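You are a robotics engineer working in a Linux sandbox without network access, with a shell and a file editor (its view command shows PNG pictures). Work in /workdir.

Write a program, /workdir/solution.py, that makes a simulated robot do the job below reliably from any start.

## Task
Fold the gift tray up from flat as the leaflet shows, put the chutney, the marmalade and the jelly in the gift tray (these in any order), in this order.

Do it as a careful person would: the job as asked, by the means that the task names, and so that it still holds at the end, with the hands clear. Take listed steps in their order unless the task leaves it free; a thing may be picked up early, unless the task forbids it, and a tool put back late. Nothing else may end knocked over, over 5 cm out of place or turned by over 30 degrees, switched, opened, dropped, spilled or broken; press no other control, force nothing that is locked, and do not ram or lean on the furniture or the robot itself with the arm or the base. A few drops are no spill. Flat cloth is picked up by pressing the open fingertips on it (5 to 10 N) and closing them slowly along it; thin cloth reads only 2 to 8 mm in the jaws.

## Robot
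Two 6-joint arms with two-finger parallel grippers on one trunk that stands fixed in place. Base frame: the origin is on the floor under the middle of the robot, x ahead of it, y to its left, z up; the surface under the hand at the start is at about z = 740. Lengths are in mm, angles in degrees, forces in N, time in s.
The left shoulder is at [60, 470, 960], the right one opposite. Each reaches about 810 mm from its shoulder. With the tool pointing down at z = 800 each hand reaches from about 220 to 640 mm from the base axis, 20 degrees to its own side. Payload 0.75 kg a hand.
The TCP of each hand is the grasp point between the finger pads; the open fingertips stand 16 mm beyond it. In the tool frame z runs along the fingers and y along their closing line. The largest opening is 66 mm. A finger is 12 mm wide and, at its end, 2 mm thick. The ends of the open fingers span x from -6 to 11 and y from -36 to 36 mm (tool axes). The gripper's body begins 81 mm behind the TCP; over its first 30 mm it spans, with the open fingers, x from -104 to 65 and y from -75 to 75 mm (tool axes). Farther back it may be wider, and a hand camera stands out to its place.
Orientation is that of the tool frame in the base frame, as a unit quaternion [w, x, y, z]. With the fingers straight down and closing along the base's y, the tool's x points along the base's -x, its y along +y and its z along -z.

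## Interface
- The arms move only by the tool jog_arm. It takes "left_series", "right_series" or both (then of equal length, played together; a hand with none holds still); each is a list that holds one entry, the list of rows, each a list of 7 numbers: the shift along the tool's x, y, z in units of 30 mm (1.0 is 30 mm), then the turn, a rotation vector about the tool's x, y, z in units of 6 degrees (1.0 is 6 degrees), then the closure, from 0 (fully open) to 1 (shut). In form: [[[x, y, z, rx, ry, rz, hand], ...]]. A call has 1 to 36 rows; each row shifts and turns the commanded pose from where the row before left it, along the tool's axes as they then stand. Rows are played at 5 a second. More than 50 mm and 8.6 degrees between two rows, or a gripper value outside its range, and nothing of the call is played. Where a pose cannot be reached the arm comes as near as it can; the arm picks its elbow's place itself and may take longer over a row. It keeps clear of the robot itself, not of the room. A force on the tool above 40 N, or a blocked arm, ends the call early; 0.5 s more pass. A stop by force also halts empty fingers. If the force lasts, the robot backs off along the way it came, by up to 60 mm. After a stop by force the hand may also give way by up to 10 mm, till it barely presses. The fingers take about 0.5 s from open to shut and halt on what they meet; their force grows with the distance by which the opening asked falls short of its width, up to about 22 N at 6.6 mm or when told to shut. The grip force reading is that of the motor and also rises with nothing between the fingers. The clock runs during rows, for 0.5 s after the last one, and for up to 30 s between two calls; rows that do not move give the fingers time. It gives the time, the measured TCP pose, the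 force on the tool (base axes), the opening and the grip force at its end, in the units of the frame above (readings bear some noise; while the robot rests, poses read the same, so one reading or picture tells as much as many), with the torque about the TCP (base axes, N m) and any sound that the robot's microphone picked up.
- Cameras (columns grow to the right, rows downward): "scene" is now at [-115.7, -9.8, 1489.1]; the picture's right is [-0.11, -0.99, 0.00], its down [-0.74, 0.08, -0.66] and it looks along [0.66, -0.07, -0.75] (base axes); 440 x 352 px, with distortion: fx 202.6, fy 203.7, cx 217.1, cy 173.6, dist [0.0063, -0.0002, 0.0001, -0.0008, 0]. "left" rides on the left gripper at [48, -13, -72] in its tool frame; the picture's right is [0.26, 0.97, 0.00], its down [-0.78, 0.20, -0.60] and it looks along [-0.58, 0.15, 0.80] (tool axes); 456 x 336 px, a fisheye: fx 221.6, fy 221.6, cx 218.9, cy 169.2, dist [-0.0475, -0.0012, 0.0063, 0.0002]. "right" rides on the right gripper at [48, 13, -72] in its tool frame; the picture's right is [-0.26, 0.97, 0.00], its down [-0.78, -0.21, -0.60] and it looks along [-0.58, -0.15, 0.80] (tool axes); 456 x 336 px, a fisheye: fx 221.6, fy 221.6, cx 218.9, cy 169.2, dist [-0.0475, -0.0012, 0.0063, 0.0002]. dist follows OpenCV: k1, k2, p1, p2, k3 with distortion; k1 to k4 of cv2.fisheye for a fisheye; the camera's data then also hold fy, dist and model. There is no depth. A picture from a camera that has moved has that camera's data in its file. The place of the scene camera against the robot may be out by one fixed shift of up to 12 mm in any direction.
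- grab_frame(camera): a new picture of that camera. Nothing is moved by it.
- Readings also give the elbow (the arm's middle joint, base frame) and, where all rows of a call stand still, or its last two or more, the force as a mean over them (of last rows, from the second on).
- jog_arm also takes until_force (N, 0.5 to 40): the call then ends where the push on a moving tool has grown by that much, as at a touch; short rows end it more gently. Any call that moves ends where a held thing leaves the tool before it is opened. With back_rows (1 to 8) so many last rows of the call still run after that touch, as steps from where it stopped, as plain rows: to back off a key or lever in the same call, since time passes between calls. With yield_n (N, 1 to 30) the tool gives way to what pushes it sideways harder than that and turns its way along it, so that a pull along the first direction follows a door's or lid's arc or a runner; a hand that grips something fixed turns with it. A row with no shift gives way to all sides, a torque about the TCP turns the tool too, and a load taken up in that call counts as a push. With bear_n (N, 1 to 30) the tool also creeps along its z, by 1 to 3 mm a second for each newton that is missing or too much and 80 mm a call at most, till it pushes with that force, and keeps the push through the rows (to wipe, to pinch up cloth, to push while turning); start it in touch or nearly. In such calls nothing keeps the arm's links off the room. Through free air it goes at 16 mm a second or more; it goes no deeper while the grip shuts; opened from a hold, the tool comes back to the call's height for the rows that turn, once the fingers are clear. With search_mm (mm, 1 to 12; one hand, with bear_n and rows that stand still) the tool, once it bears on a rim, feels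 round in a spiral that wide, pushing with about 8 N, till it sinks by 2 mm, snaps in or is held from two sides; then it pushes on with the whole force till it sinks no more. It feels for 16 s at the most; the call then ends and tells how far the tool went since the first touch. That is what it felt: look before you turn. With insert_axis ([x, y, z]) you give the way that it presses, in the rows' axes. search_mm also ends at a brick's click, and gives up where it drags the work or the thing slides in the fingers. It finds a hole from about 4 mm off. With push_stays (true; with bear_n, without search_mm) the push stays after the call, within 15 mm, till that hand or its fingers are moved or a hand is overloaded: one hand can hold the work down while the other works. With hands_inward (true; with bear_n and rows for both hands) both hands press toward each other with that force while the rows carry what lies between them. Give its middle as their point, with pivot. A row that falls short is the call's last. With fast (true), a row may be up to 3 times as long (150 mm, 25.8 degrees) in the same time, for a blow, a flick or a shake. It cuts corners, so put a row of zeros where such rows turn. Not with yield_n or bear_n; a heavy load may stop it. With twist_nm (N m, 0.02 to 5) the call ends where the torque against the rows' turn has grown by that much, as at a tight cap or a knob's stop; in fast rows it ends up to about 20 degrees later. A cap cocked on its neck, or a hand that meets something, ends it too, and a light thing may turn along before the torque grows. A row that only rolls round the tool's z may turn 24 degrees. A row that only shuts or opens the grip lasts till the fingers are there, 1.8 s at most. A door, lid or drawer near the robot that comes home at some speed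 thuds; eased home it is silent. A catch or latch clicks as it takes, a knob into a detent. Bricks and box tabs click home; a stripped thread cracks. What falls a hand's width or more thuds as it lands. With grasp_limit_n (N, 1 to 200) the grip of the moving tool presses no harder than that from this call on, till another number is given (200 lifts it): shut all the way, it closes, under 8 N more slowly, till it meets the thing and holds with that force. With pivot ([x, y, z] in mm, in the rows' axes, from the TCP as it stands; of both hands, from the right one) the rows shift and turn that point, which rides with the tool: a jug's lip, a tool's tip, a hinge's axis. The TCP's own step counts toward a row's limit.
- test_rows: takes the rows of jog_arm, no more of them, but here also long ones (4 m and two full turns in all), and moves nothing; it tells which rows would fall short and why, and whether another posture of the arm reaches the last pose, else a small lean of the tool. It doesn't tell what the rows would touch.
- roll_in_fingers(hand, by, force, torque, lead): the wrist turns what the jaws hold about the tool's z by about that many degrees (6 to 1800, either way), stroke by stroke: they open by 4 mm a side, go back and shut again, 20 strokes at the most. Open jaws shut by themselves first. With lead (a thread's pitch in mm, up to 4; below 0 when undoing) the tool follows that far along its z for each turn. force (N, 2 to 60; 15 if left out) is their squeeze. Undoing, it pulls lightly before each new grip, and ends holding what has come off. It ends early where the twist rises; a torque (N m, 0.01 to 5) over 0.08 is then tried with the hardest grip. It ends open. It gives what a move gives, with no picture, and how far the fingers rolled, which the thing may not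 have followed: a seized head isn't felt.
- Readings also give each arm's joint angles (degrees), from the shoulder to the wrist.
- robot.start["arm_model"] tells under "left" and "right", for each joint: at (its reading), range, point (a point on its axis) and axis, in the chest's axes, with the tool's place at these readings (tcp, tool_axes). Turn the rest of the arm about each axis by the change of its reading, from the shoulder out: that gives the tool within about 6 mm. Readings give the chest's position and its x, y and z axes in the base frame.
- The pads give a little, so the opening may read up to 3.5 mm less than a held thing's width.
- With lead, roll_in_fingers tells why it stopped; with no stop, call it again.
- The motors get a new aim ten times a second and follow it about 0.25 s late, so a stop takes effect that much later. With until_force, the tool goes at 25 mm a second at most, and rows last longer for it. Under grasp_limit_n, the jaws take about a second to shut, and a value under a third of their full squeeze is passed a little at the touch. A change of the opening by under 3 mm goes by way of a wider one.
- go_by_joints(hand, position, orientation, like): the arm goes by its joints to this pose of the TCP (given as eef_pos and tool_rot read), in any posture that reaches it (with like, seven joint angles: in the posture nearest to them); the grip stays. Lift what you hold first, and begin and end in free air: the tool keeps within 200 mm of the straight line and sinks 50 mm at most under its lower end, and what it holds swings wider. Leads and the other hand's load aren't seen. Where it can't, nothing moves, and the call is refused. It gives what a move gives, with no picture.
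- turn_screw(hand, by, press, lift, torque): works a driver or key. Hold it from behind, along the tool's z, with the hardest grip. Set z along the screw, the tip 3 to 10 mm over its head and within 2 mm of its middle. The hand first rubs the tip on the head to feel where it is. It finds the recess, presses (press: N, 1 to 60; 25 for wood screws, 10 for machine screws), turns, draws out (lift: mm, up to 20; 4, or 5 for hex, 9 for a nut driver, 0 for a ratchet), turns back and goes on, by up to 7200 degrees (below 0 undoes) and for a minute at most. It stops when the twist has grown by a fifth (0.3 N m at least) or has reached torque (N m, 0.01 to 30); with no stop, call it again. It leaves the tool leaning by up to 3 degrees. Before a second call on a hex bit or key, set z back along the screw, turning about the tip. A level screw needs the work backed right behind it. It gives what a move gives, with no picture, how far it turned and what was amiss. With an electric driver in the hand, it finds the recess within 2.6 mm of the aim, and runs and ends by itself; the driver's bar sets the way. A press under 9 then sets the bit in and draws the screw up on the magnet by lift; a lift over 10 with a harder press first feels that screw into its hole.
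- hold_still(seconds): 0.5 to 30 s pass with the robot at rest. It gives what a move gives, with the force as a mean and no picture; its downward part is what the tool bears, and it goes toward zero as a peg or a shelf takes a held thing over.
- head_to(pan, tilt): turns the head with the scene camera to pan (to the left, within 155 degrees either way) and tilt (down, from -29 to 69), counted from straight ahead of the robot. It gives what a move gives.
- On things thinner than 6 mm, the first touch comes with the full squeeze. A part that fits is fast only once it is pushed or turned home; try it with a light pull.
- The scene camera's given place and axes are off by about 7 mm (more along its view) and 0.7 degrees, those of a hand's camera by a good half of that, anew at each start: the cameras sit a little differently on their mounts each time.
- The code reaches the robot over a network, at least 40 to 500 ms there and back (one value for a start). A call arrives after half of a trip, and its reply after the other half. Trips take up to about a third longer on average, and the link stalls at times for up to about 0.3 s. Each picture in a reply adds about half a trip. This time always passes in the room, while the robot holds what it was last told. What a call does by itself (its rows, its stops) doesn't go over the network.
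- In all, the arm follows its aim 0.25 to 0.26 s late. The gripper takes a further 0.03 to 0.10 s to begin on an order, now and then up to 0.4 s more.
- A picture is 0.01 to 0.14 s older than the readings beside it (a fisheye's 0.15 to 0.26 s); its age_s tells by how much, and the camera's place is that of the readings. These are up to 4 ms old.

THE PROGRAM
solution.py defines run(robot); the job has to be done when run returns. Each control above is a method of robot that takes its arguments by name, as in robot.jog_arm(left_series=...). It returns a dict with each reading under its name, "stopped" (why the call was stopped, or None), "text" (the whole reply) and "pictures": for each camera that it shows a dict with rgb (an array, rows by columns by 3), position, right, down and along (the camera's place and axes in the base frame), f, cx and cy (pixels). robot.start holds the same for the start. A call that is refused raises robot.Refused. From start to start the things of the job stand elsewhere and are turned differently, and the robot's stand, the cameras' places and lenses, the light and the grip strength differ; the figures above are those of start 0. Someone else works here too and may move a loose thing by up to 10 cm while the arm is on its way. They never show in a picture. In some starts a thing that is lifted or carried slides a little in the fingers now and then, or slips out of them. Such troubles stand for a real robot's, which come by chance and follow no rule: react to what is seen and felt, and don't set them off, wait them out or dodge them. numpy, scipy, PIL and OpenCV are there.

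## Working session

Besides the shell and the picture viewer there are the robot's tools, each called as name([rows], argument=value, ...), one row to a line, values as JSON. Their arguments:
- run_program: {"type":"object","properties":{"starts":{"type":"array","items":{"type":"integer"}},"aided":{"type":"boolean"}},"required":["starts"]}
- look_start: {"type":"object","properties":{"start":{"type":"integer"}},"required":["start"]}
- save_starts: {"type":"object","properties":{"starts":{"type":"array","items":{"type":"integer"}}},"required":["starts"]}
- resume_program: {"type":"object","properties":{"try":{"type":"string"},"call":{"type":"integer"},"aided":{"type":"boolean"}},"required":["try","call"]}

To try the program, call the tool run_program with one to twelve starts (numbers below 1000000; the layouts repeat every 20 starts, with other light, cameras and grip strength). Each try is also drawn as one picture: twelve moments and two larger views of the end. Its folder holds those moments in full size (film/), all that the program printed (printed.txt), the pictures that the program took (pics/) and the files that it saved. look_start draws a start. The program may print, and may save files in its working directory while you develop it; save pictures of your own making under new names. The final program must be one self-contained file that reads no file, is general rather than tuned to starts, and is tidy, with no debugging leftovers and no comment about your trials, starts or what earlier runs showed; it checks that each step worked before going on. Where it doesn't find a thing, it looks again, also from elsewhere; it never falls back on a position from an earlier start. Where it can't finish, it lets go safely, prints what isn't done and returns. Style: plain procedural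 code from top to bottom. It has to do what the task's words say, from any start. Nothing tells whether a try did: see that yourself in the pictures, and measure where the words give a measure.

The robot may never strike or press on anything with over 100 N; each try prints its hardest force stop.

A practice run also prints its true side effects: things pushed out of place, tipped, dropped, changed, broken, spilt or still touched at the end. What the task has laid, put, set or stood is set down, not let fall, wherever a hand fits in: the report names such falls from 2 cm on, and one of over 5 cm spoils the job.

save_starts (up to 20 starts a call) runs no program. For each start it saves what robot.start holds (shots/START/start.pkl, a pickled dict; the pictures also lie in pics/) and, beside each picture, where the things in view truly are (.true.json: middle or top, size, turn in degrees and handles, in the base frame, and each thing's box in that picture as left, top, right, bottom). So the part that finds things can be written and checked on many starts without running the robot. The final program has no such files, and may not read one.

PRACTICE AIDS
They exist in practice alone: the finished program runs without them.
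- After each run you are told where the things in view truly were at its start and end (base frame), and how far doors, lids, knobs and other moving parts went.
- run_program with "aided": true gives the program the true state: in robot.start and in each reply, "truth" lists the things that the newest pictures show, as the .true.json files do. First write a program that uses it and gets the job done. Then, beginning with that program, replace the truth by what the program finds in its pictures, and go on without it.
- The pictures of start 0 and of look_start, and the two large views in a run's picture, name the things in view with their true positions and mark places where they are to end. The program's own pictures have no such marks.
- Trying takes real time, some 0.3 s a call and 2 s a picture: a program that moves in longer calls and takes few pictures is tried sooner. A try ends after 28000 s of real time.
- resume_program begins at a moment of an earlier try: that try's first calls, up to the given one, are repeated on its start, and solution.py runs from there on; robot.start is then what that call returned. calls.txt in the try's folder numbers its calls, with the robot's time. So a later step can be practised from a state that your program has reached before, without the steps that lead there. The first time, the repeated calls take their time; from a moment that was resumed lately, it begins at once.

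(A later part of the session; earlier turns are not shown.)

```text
truly, parts that move: gift tray right inner wall turns from 90 (shut) to 0 (open) degrees: -0 at the start, -0 to 110.2 on the way, 89.8 at the end; gift tray right wall top turns from 90 (shut) to 0 (open) degrees: -0 at the start, -0 to 98.4 on the way, 89.2 at the end; gift tray right outer wall turns from 90 (shut) to 0 (open) degrees: 0 at the start, 0 to 90 on the way, 89.3 at the end; gift tray right front ear turns from 90 (shut) to 0 (open) degrees: 0 at the start, -78.2 to 166.7 on the way, 89.5 at the end; gift tray right back ear turns from 90 (shut) to 0 (open) degrees: -0 at the start, -72.2 to 172 on the way, 89.5 at the end; gift tray left front ear turns from 90 (shut) to 0 (open) degrees: -0 at the start, -78.2 to 165.2 on the way, 89.5 at the end; gift tray left inner wall turns from 90 (shut) to 0 (open) degrees: -0 at the start, -0 to 108.3 on the way, 87.7 at the end; gift tray left wall top turns from 90 (shut) to 0 (open) degrees: -0 at the start, -0.2 to 97.9 on the way, 91.4 at the end
The tray is folded and holds the three jars.

start 337: the program ran to its end; ended at 831 s after 355 calls; force stops 1, the hardest at 42 N; side effects: none; picture: runs/081_start337/film.png
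truly, at the start (base frame, mm): gift tray middle [400.0, -179.0, 741.0], turned -81.0 degrees; chutney middle [278.0, 164.0, 771.0], turned 142.0 degrees; gift tray inside top [404.0, -179.0, 743.0], turned -81.0 degrees; marmalade middle [341.0, -452.0, 771.0], turned 168.0 degrees; jelly middle [499.0, -424.0, 771.0], turned 30.0 degrees; gift tray left front ear middle [298.0, -51.0, 741.0], turned to -0.0 degrees (shut 90.0, open 0.0); gift tray left inner wall middle [368.0, 13.0, 741.0], turned to -0.0 degrees (shut 90.0, open 0.0); gift tray left wall top middle [373.0, -12.0, 741.0], turned to -0.0 degrees (shut 90.0, open 0.0); gift tray left outer wall middle [377.0, -38.0, 741.0], turned to 0.0 degrees (shut 90.0, open 0.0); gift tray left back ear middle [456.0, -25.0, 741.0], turned to 0.0 degrees (shut 90.0, open 0.0); gift tray front wall middle [319.0, -193.0, 741.0], turned to -0.0 degrees (shut 90.0, open 0.0); gift tray back wall middle [481.0, -166.0, 741.0], turned to -0.0 degrees (shut 90.0, open 0.0); gift tray right front ear middle [344.0, -333.0, 741.0], turned to 0.0 degrees (shut 90.0, open 0.0); gift tray right inner wall middle [432.0, -372.0, 741.0], turned to -0.0 degrees (shut 90.0, open 0.0); gift tray right wall top middle [428.0, -347.0, 741.0], turned to -0.0 degrees (shut 90.0, open 0.0); gift tray right outer wall middle [423.0, -321.0, 741.0], turned to 0.0 degrees (shut 90.0, open 0.0)
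truly, at the end (base frame, mm): gift tray middle [392.0, 3.0, 741.0], turned -92.0 degrees; chutney middle [403.0, 73.0, 774.0], turned 144.0 degrees; gift tray inside top [396.0, 3.0, 743.0], turned -92.0 degrees; marmalade middle [392.0, -61.0, 774.0], turned -147.0 degrees; jelly middle [393.0, 3.0, 774.0], turned 79.0 degrees; gift tray right wall top middle [387.0, -114.0, 786.0], turned to 90.6 degrees (shut 90.0, open 0.0); gift tray left wall top middle [396.0, 121.0, 786.0], turned to 92.1 degrees (shut 90.0, open 0.0); gift tray right outer wall middle [387.0, -118.0, 764.0], turned to 89.3 degrees (shut 90.0, open 0.0); gift tray left outer wall middle [396.0, 124.0, 764.0], turned to 89.3 degrees (shut 90.0, open 0.0); gift tray right inner wall middle [388.0, -111.0, 764.0], turned to 88.5 degrees (shut 90.0, open 0.0); gift tray left inner wall middle [396.0, 117.0, 764.0], turned to 87.0 degrees (shut 90.0, open 0.0); gift tray right back ear middle [422.0, -116.0, 764.0], turned to 89.5 degrees (shut 90.0, open 0.0); gift tray left back ear middle [431.0, 120.0, 764.0], turned to 89.5 degrees (shut 90.0, open 0.0)
truly, parts that move: gift tray left front ear turns from 90 (shut) to 0 (open) degrees: -0 at the start, -76.7 to 166 on the way, 89.5 at the end; gift tray left inner wall turns from 90 (shut) to 0 (open) degrees: -0 at the start, -0.1 to 110.7 on the way, 87 at the end; gift tray left wall top turns from 90 (shut) to 0 (open) degrees: -0 at the start, -0.3 to 98.2 on the way, 92.1 at the end; gift tray left outer wall turns from 90 (shut) to 0 (open) degrees: 0 at the start, 0 to 90.6 on the way, 89.3 at the end; gift tray left back ear turns from 90 (shut) to 0 (open) degrees: 0 at the start, -73.7 to 172 on the way, 89.5 at the end; gift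 tray front wall turns from 90 (shut) to 0 (open) degrees: -0 at the start, -0 to 160.4 on the way, 89.5 at the end; gift tray back wall turns from 90 (shut) to 0 (open) degrees: -0 at the start, -0 to 159.9 on the way, 86.6 at the end; gift tray right front ear turns from 90 (shut) to 0 (open) degrees: 0 at the start, -76.7 to 167.4 on the way, 89.5 at the end
seat the left end: stopped in row 9 (left hand): the force on the tool passed its limit at 42 N (the readings are from after the stop); the commanded pose is now the measured one
The tray is folded and holds the three jars.

start 338: the program ran to its end; ended at 915 s after 351 calls; force stops 0; side effects: none; picture: runs/081_start338/film.png
truly, at the start (base frame, mm): gift tray middle [411.0, -18.0, 741.0], turned 106.0 degrees; chutney middle [375.0, 279.0, 771.0], turned -169.0 degrees; gift tray inside top [407.0, -19.0, 743.0], turned 106.0 degrees; marmalade middle [282.0, -239.0, 771.0], turned -169.0 degrees; jelly middle [401.0, -390.0, 771.0], turned -66.0 degrees; gift tray right outer wall middle [371.0, 120.0, 741.0], turned to 0.0 degrees (shut 90.0, open 0.0); gift tray right back ear middle [294.0, 97.0, 741.0], turned to -0.0 degrees (shut 90.0, open 0.0); gift tray right wall top middle [364.0, 145.0, 741.0], turned to -0.0 degrees (shut 90.0, open 0.0); gift tray right inner wall middle [356.0, 169.0, 741.0], turned to -0.0 degrees (shut 90.0, open 0.0); gift tray back wall middle [332.0, -40.0, 741.0], turned to -0.0 degrees (shut 90.0, open 0.0); gift tray right front ear middle [448.0, 142.0, 741.0], turned to 0.0 degrees (shut 90.0, open 0.0); gift tray left inner wall middle [465.0, -205.0, 741.0], turned to -0.0 degrees (shut 90.0, open 0.0); gift tray left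 back ear middle [374.0, -177.0, 741.0], turned to 0.0 degrees (shut 90.0, open 0.0); gift tray front wall middle [489.0, 5.0, 741.0], turned to -0.0 degrees (shut 90.0, open 0.0); gift tray left wall top middle [458.0, -180.0, 741.0], turned to -0.0 degrees (shut 90.0, open 0.0); gift tray left outer wall middle [451.0, -155.0, 741.0], turned to 0.0 degrees (shut 90.0, open 0.0)
truly, at the end (base frame, mm): gift tray middle [395.0, 0.0, 741.0], turned 94.0 degrees; chutney middle [388.0, 66.0, 774.0], turned 174.0 degrees; gift tray inside top [391.0, 0.0, 743.0], turned 94.0 degrees; marmalade middle [398.0, 0.0, 774.0], turned -161.0 degrees; jelly middle [403.0, -69.0, 774.0], turned -31.0 degrees; gift tray left wall top middle [404.0, -117.0, 786.0], turned to 91.9 degrees (shut 90.0, open 0.0); gift tray right wall top middle [386.0, 118.0, 786.0], turned to 89.7 degrees (shut 90.0, open 0.0); gift tray left outer wall middle [404.0, -121.0, 764.0], turned to 89.3 degrees (shut 90.0, open 0.0); gift tray right back ear middle [352.0, 115.0, 763.0], turned to 89.5 degrees (shut 90.0, open 0.0); gift tray right outer wall middle [386.0, 121.0, 764.0], turned to 89.3 degrees (shut 90.0, open 0.0); gift tray left inner wall middle [404.0, -113.0, 764.0], turned to 87.2 degrees (shut 90.0, open 0.0); gift tray right inner wall middle [386.0, 114.0, 764.0], turned to 89.4 degrees (shut 90.0, open 0.0); gift tray left front ear middle [439.0, -114.0, 764.0], turned to 89.5 degrees (shut 90.0, open 0.0)
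truly, parts that move: gift tray right outer wall turns from 90 (shut) to 0 (open) degrees: 0 at the start, 0 to 90.6 on the way, 89.3 at the end; gift tray right back ear turns from 90 (shut) to 0 (open) degrees: -0 at the start, -78.2 to 170.1 on the way, 89.5 at the end; gift tray right wall top turns from 90 (shut) to 0 (open) degrees: -0 at the start, -0 to 98.5 on the way, 89.7 at the end; gift tray right inner wall turns from 90 (shut) to 0 (open) degrees: -0 at the start, -0 to 108.6 on the way, 89.4 at the end; gift tray back wall turns from 90 (shut) to 0 (open) degrees: -0 at the start, -0 to 160.8 on the way, 88.5 at the end; gift tray right front ear turns from 90 (shut) to 0 (open) degrees: 0 at the start, -70.1 to 172 on the way, 89.5 at the end; gift tray left inner wall turns from 90 (shut) to 0 (open) degrees: -0 at the start, -0 to 102.9 on the way, 87.2 at the end; gift tray left back ear turns from 90 (shut) to 0 (open) degrees: 0 at the start, -78.2 to 166.4 on the way, 89.5 at the end
loosen the far wall: not done yet
The tray is folded and holds the three jars.

start 343: the program ran to its end; ended at 795 s after 349 calls; force stops 0; side effects: none; picture: runs/081_start343/film.png
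truly, at the start (base frame, mm): gift tray middle [407.0, -40.0, 741.0], turned 117.0 degrees; chutney middle [294.0, 260.0, 771.0], turned 179.0 degrees; gift tray inside top [403.0, -41.0, 743.0], turned 117.0 degrees; marmalade middle [399.0, -308.0, 771.0], turned -144.0 degrees; jelly middle [621.0, -388.0, 771.0], turned 175.0 degrees; gift tray right outer wall middle [342.0, 88.0, 741.0], turned to 0.0 degrees (shut 90.0, open 0.0); gift tray right wall top middle [330.0, 112.0, 741.0], turned to -0.0 degrees (shut 90.0, open 0.0); gift tray right inner wall middle [319.0, 134.0, 741.0], turned to -0.0 degrees (shut 90.0, open 0.0); gift tray right back ear middle [271.0, 52.0, 741.0], turned to -0.0 degrees (shut 90.0, open 0.0); gift tray right front ear middle [414.0, 124.0, 741.0], turned to 0.0 degrees (shut 90.0, open 0.0); gift tray back wall middle [334.0, -76.0, 741.0], turned to -0.0 degrees (shut 90.0, open 0.0); gift tray front wall middle [480.0, -3.0, 741.0], turned to -0.0 degrees (shut 90.0, open 0.0); gift tray left back ear middle [400.0, -203.0, 741.0], turned to 0.0 degrees (shut 90.0, open 0.0); gift tray left wall top middle [483.0, -191.0, 741.0], turned to -0.0 degrees (shut 90.0, open 0.0); gift tray left inner wall middle [495.0, -213.0, 741.0], turned to -0.0 degrees (shut 90.0, open 0.0); gift tray left outer wall middle [472.0, -168.0, 741.0], turned to 0.0 degrees (shut 90.0, open 0.0)
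truly, at the end (base frame, mm): gift tray middle [378.0, -2.0, 741.0], turned 95.0 degrees; chutney middle [371.0, 63.0, 774.0], turned 168.0 degrees; gift tray inside top [374.0, -2.0, 743.0], turned 95.0 degrees; marmalade middle [374.0, -1.0, 774.0], turned -118.0 degrees; jelly middle [379.0, -64.0, 774.0], turned -128.0 degrees; gift tray right wall top middle [366.0, 115.0, 786.0], turned to 90.6 degrees (shut 90.0, open 0.0); gift tray right outer wall middle [366.0, 119.0, 764.0], turned to 89.3 degrees (shut 90.0, open 0.0); gift tray right back ear middle [333.0, 112.0, 763.0], turned to 89.5 degrees (shut 90.0, open 0.0); gift tray left wall top middle [389.0, -119.0, 786.0], turned to 90.8 degrees (shut 90.0, open 0.0); gift tray right inner wall middle [367.0, 111.0, 764.0], turned to 88.5 degrees (shut 90.0, open 0.0); gift tray left outer wall middle [389.0, -123.0, 764.0], turned to 89.3 degrees (shut 90.0, open 0.0); gift tray left inner wall middle [388.0, -115.0, 764.0], turned to 88.3 degrees (shut 90.0, open 0.0); gift tray left front ear middle [424.0, -116.0, 764.0], turned to 89.5 degrees (shut 90.0, open 0.0)
truly, parts that move: gift tray right outer wall turns from 90 (shut) to 0 (open) degrees: 0 at the start, 0 to 90 on the way, 89.3 at the end; gift tray right wall top turns from 90 (shut) to 0 (open) degrees: -0 at the start, -0 to 98.5 on the way, 90.6 at the end; gift tray right inner wall turns from 90 (shut) to 0 (open) degrees: -0 at the start, -0 to 109.6 on the way, 88.5 at the end; gift tray right back ear turns from 90 (shut) to 0 (open) degrees: -0 at the start, -76.8 to 170.5 on the way, 89.5 at the end; gift tray right front ear turns from 90 (shut) to 0 (open) degrees: 0 at the start, -75.1 to 172 on the way, 89.5 at the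 end; gift tray back wall turns from 90 (shut) to 0 (open) degrees: -0 at the start, -0.1 to 160.4 on the way, 89 at the end; gift tray front wall turns from 90 (shut) to 0 (open) degrees: -0 at the start, -0 to 160.3 on the way, 86.2 at the end; gift tray left back ear turns from 90 (shut) to 0 (open) degrees: 0 at the start, -76.8 to 162.3 on the way, 89.5 at the end
The tray is folded and holds the three jars.
```

View /workdir/runs/081_start335/film.png

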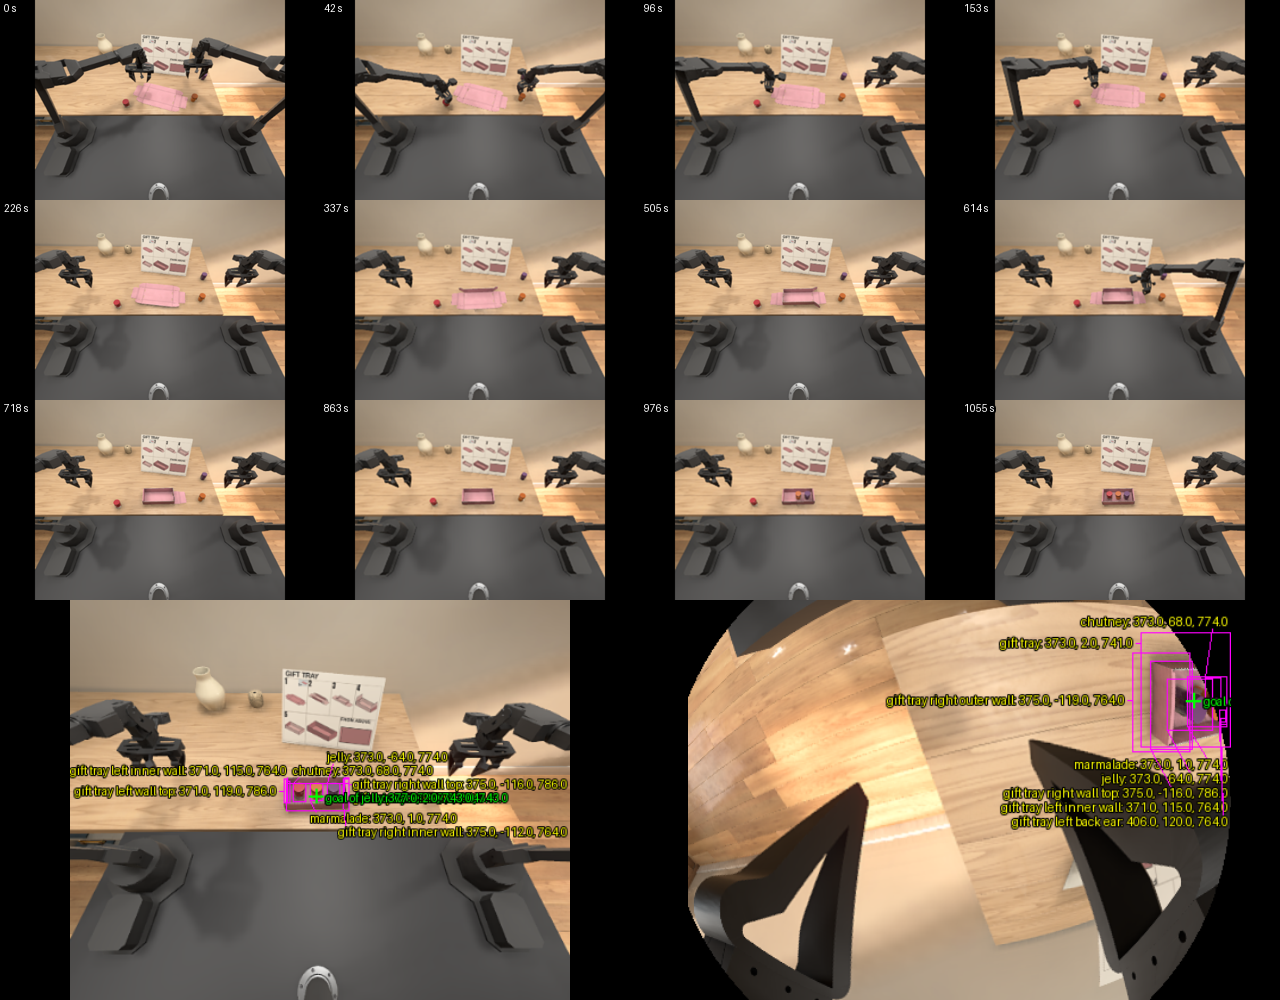

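```bash
cd /workdir && ls runs/081_start335 runs/081_start335/film && cat runs/081_start335/printed.txt && cat mont.py && md5sum solution.py final.py && tail -75 solution.py
```

```text
runs/081_start335:
calls.txt
film
film.png
pics
printed.txt
solution.py

runs/081_start335/film:
00_0s.png
01_42s.png
02_96s.png
03_153s.png
04_226s.png
05_337s.png
06_505s.png
07_614s.png
08_718s.png
09_863s.png
10_976s.png
11_1055s.png
raise the far wall: stopped in row 28 (right hand): the force on the tool passed its limit at 40 N (the readings are from after the stop); the commanded pose is now the measured one
fold the right ears in: stopped in row 3 (right hand): the force on the tool passed its limit at 40 N (the readings are from after the stop); the commanded pose is now the measured one
fold the right ears in: stopped in row 3 (right hand): the force on the tool passed its limit at 40 N (the readings are from after the stop); the commanded pose is now the measured one
put the jelly in: not done yet
The tray is folded and holds the three jars.
import sys,cv2,numpy as np,glob,os
# usage: mont.py out cols scale files...
out,cols,sc=sys.argv[1],int(sys.argv[2]),float(sys.argv[3])
ims=[]
for f in sys.argv[4:]:
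    im=cv2.imread(f)
    if 'scene' in f and os.environ.get('CROP'):
        x,y,w=[int(a) for a in os.environ['CROP'].split(',')]
        im=im[y:y+int(w*336/456),x:x+w]
    elif ('left' in f or 'right' in f) and os.environ.get('FLIP','1')=='1': im=im[::-1,::-1]
    im=cv2.resize(im,(int(456*sc),int(336*sc)),interpolation=cv2.INTER_CUBIC)
    cv2.putText(im,os.path.basename(f)[:-4],(4,14),0,0.5,(0,255,0),1)
    ims.append(im)
while len(ims)%cols: ims.append(ims[0]*0)
cv2.imwrite(out,np.vstack([np.hstack(ims[i:i+cols]) for i in range(0,len(ims),cols)]))
aae80363716c08587c5e8dba274f4428  solution.py
aae80363716c08587c5e8dba274f4428  final.py
    raise Trouble(f"could not {what}")


def fold(what, action, hand, creases, is_done):
    """One step of the folding, checked by measuring these creases with this hand's camera."""
    def step(tries):
        make_room()
        if tries:
            inspect(hand, creases)
        world["unsure"] = []
        try:
            if not is_done():
                action()
                inspect(hand, creases)
        except Trouble:
            world["unsure"] = creases
            raise
        return is_done()

    if not is_done():
        attempt(what, step)


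def fold_tray():
    walls = [("wall", sx) for sx in SIGNS]
    fold("loosen the far wall", lambda: loosen_wall(1), "left", walls[1:], lambda: angle("wall", 1) > 8)
    fold("loosen the near wall", lambda: loosen_wall(-1), "left", walls, lambda: angle("wall", -1) > 3)
    for sx, name in ((1, "far"), (-1, "near")):
        fold(f"raise the {name} wall", lambda: raise_wall(sx), "left", walls, lambda: wall_is_up(sx))
    for hand, sy in SIDE.items():
        ears = [("ear", sx, sy) for sx in SIGNS]
        fold(f"fold the {hand} ears in", lambda: fold_ears(hand), hand, walls + ears, lambda: all(ear_is_in(sx, sy) for sx in SIGNS))
    for hand, sy in SIDE.items():
        end = [(name, sy) for name in END]
        world["clicks"] = 0
        fold(f"loosen the {hand} end", lambda: loosen_end(hand), hand, end[:1], lambda: angle("outer", sy) > 11)
        fold(f"roll the {hand} end in", lambda: roll_end(hand), hand, end, lambda: world["clicks"] and angle("outer", sy) > 78)
        fold(f"seat the {hand} end", lambda: seat_end(hand), hand, end, lambda: sy in world["seated"] and angle("outer", sy) > 78)


def pack_jars():
    for _ in range(3):
        right, middle, left = sorted(JARS, key=lambda name: in_tray(world["jars"][name])[1])
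        for name, y in ((middle, 0), (right, -66), (left, 66)):
            if not is_packed(name):
                with suppress(Trouble):
                    attempt(f"put the {name} in", lambda tries: pack(name, y))
        look_round()
        if all(is_packed(name) for name in JARS):
            return
    raise Trouble("not all jars stand in the tray")


def begin(robot):
    world.update(robot=robot, reply=robot.start, angles=np.zeros(len(CREASES)), unsure=[],
                 sweeps=dict.fromkeys(SIGNS, 0), seated=set(), clicks=0, jars={}, sighted={}, lying={})
    world["casts"] = {camera: measure_cast(picture) for camera, picture in robot.start["pictures"].items()}
    for hand in HANDS:
        arms[hand] = {"command": reading(hand), "bias": np.zeros(6), "gap": 66.0,
                      "shift": np.zeros(3), "twist": np.eye(3), "errors": [np.zeros(4)], "spins": []}
        calibrate_camera(hand, add_colours(robot.start["pictures"][hand], world["casts"][hand]))
    for hand in HANDS:
        take_stock(hand)


def run(robot):
    try:
        begin(robot)
        fold_tray()
        pack_jars()
        print("The tray is folded and holds the three jars.")
    except (Trouble, robot.Refused) as trouble:
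        undone = ["folding the tray"] * (len(world["seated"]) < 2)
        undone += [f"putting the {name} in" for name in JARS if name not in world["jars"] or not is_packed(name)]
        print(f"Stopped: {trouble}. Not done: {', '.join(undone)}.")
```

```bash
cd /workdir && grep -n "^def pack(" -B2 -A45 final.py; grep -n "^def pick" -A60 final.py | head -120; awk 'NR>=350' runs/081_start335/calls.txt | cut -c1-170 | head -95; ls runs/081_start335/pics | grep png | tail -40 | tr '\n' ' '
```

```text
1117-
1118-
1119:def pack(name, y):
1120-    """Stand a jar in the tray, at this place along it or as near as the other jars allow."""
1121-    def merit(spot):
1122-        return 5 * min([56] + [apart(spot, other) for other in others(name)]) - apart(spot, at(0, y, 0))
1123-
1124-    if not is_packed(name):
1125-        spot = max((at(across, along, CARD) for across in (0, -16, 16) for along in range(-72, 73, 6)), key=merit)
1126-        # The flat grip that reaches a far jar doesn't fit into the tray, so such a jar is fetched first.
1127-        if not plan_carry(name, spot):
1128-            park(name)
1129-        move_jar(name, spot, into_tray=True)
1130-    return is_packed(name)
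1131-
1132-
1133-# ---- Making room for the folding
1134-
1135-def work_place():
1136-    """Where both hands reach all of the card: with a strip of table before it or, where that is too far off, jutting out."""
1137-    edge = world["origin"][0] - world["depth"]
1138-    x = max(390, edge + 124) if world["edge"] < 303 else edge + 92
1139-    return vec(x, 0.4 * (x - 390) + 5, TABLE)
1140-
1141-
1142-def is_in_place():
1143-    # A finger can't lift the card's edge where that lies flush with the table's.
1144-    liftable = walls_up() or world["depth"] > 113 or 82 < world["depth"] < 100
1145-    return liftable and apart(world["origin"], work_place()) < 25 and abs(yaw_of(world["axes"])) < 9
1146-
1147-
1148-def slide_poses():
1149-    """The tray's poses on its way to the work place."""
1150-    origin, yaw = world["origin"], yaw_of(world["axes"])
1151-    steps = 2 + int(max(apart(origin, work_place()) / 7, abs(yaw) / 2.5))
1152-    return [(origin + t * (work_place() - origin), rot("z", (1 - t) * yaw)) for t in np.linspace(0, 1, steps)]
1153-
1154-
1155-def is_in_the_way(feet, margin=0):
1156-    """Whether the card or the hands would meet a jar at a place (or at each of many), in sliding the tray or in folding it."""
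1157-    poses = [(world["origin"], world["axes"])] if is_in_place() else slide_poses()
1158-    zones = [(poses[-1], (189, 252)), (poses[-1], (64, 304))] + [(pose, size) for pose in poses for size in ((150, 215), (106, 264))]
1159-    return np.any([np.all(np.abs((feet - origin) @ axes)[..., :2] < vec(*size) + margin, -1) for (origin, axes), size in zones], 0)
1160-
1161-
1162-def free_spots(name, margin, farthest):
1163-    """Spots of bare table for a jar, beside the work place; the best come first."""
1164-    feet, picture = world["jars"], world["view"]
967:def pick_up(hand, name, R):
968-    move(hand, *route(hand, view_point(hand, world["jars"][name], R) + 13 * UP, R))
969-    look_at_jar(hand, name)
970-    for _ in range(4):
971-        if spare_reach(hand, grip_point(world["jars"][name], R), R) < 3:
972-            raise Trouble(f"the {name} is too far off for this grip")
973-        move(hand, to(view_point(hand, world["jars"][name], R), step=15), to(rows=2))
974-        settle(hand, within=2)
975-        if look_at_jar(hand, name) < 6:
976-            break
977-    if name in world["lying"]:
978-        raise Trouble(f"the {name} lies on its side")
979-    tip = grip_point(world["jars"][name], R)
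980-    move(hand, to(tip + 36 * UP, rows=2), to(tip, step=8), to())
981-    jaws(hand, 0)
982-    check_grip(hand, name)
983-
984-
985-def carry(hand, name, spot, R):
986-    """Carry the held jar to over a spot, just so high that it clears what is in its way even if it slides in the fingers."""
987-    tip, start_R = arms[hand]["goal"]
988-    start = tip - grip_point(0, start_R)
989-    parts = np.linspace(0, 1, 2 + int(apart(start, spot) / 18))
990-    feet = [on_table(start + t * (spot - start)) for t in parts]
991-    turns = [start_R @ from_rotvec(t * to_rotvec(start_R.T @ R)) for t in parts]
992-    heights = []
993-    for foot, turn in zip(feet, turns):
994-        near_jar = any(apart(foot + s * turn[:, 1], other) < 57 for s in (-24, 0, 24) for other in others(name))
995-        near_wall = walls_up() and wall_distance(foot) < (50 if len(world["seated"]) == 2 else 150)
996-        heights.append(max(42, 82 * near_wall, 98 * near_jar))
997-    heights = [max(h - 1.2 * apart(foot, other) for h, other in zip(heights, feet)) for foot in feet]
998-    move(hand, *[to(grip_point(foot + h * UP, turn), turn, step=22) for foot, turn, h in zip(feet, turns, heights)], to(rows=2))
999-    check_grip(hand, name)
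1000-    world["jars"][name] = fit_lid(grab(hand), hand_camera(hand), true_pose(hand)[0] - grip_point(0, R), lower=34)[0]
1001-    arms[hand]["slip"] = max(0, (true_pose(hand)[0] - grip_point(world["jars"][name], R))[2])
1002-
1003-
1004-def set_down(hand, name, spot):
1005-    """Stand the held jar on a spot and let it go; tells whether the spot was free."""
1006-    tip, R = arms[hand]["goal"]
1007-    down, start = grip_point(spot, R), 22 + arms[hand]["slip"]
1008-    move(hand, to(vec(down[0], down[1], tip[2]), step=12), to(down + start * UP, step=8), to())
1009-    if true_pose(hand)[0][2] > down[2] + start + 14:
1010-        move(hand, to(tip, step=12))
1011-        return False
1012-    lower_jar(hand, down[2])
1013-    check_grip(hand, name)
1014-    move(hand, to(gap=66, rows=3), to(rows=2), to(view_point(hand, spot, R) + 6 * UP, step=12), to(rows=2))
1015-    world["jars"][name] = on_table(spot)
1016-    return True
1017-
1018-
1019-def lying_grip(name):
1020-    """The hand, and its axes, for taking a lying jar across its body, leaning no more than the reach asks for."""
1021-    place, axis = world["jars"][name], world["lying"][name]
1022-    hand = min(HANDS, key=lambda hand: apart(place, shoulder(hand)))
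1023-    outward = rot("z", bearing(hand, place))[:, 0]
1024-    for lean in np.arange(0, 1, 0.04):
1025-        z = unit(lean * outward - UP)
1026-        y = unit(np.cross(axis if axis @ outward > 0 else -axis, z))
1027-        R = np.c_[np.cross(y, z), y, z]
350 898.3 s jog_arm
351 898.6 s grab_frame
352 901.2 s jog_arm
353 902.9 s jog_arm
354 908.7 s jog_arm
355 909.0 s grab_frame
356 909.5 s grab_frame
357 912.4 s jog_arm
358 913.6 s jog_arm
359 914.8 s jog_arm
360 916.0 s jog_arm
361 917.2 s jog_arm
362 918.2 s jog_arm
363 921.6 s jog_arm
364 921.9 s grab_frame
365 927.3 s jog_arm
366 927.6 s grab_frame
367 932.3 s jog_arm
368 932.6 s grab_frame
369 934.4 s jog_arm
370 935.6 s jog_arm
371 936.8 s jog_arm
372 938.0 s jog_arm
373 938.3 s grab_frame
374 941.0 s jog_arm
375 942.6 s jog_arm
376 949.5 s jog_arm
377 949.8 s grab_frame
378 950.3 s grab_frame
379 953.6 s jog_arm
380 954.9 s jog_arm
381 956.0 s jog_arm
382 957.2 s jog_arm
383 958.5 s jog_arm
384 959.4 s jog_arm
385 964.1 s jog_arm
386 964.4 s grab_frame
387 966.2 s go_by_joints
388 967.2 s jog_arm
389 968.2 s go_by_joints
390 969.2 s jog_arm
391 970.5 s jog_arm
392 971.9 s jog_arm
393 976.5 s jog_arm
394 976.8 s grab_frame
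395 982.1 s jog_arm
396 982.4 s grab_frame
397 986.3 s jog_arm
398 986.6 s grab_frame
399 989.0 s jog_arm
400 990.2 s jog_arm
401 991.4 s jog_arm
402 992.6 s jog_arm
403 992.9 s grab_frame
404 995.9 s jog_arm
405 997.6 s jog_arm
406 1000.0 s jog_arm
407 1000.3 s grab_frame
408 1000.8 s grab_frame
409 1004.4 s jog_arm
410 1005.6 s jog_arm
411 1006.8 s jog_arm
412 1008.0 s jog_arm
413 1009.2 s jog_arm
414 1010.2 s jog_arm
415 1013.4 s jog_arm
416 1013.7 s grab_frame
417 1019.3 s jog_arm
418 1019.6 s grab_frame
419 1023.5 s jog_arm
420 1023.8 s grab_frame
421 1025.6 s jog_arm
422 1025.9 s grab_frame
423 1028.5 s jog_arm
424 1030.2 s jog_arm
425 1035.5 s jog_arm
426 1035.8 s grab_frame
427 1036.3 s grab_frame
428 1039.6 s jog_arm
429 1040.8 s jog_arm
430 1042.0 s jog_arm
431 1043.2 s jog_arm
432 1044.4 s jog_arm
433 1045.4 s jog_arm
434 1048.6 s jog_arm
435 1048.9 s grab_frame
436 1054.3 s jog_arm
437 1054.6 s grab_frame
327_scene.png 329_right.png 334_right.png 336_scene.png 338_left.png 340_left.png 344_left.png 356_left.png 358_left.png 364_right.png 376_right.png 379_scene.png 381_right.png 388_right.png 390_scene.png 392_right.png 397_right.png 401_right.png 402_right.png 410_right.png 412_scene.png 414_right.png 419_right.png 423_right.png 424_right.png 432_right.png 441_scene.png 443_right.png 445_right.png 450_right.png 454_right.png 455_right.png 463_right.png 465_scene.png 467_left.png 469_left.png 473_left.png 474_left.png 482_left.png 484_scene.png 
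```

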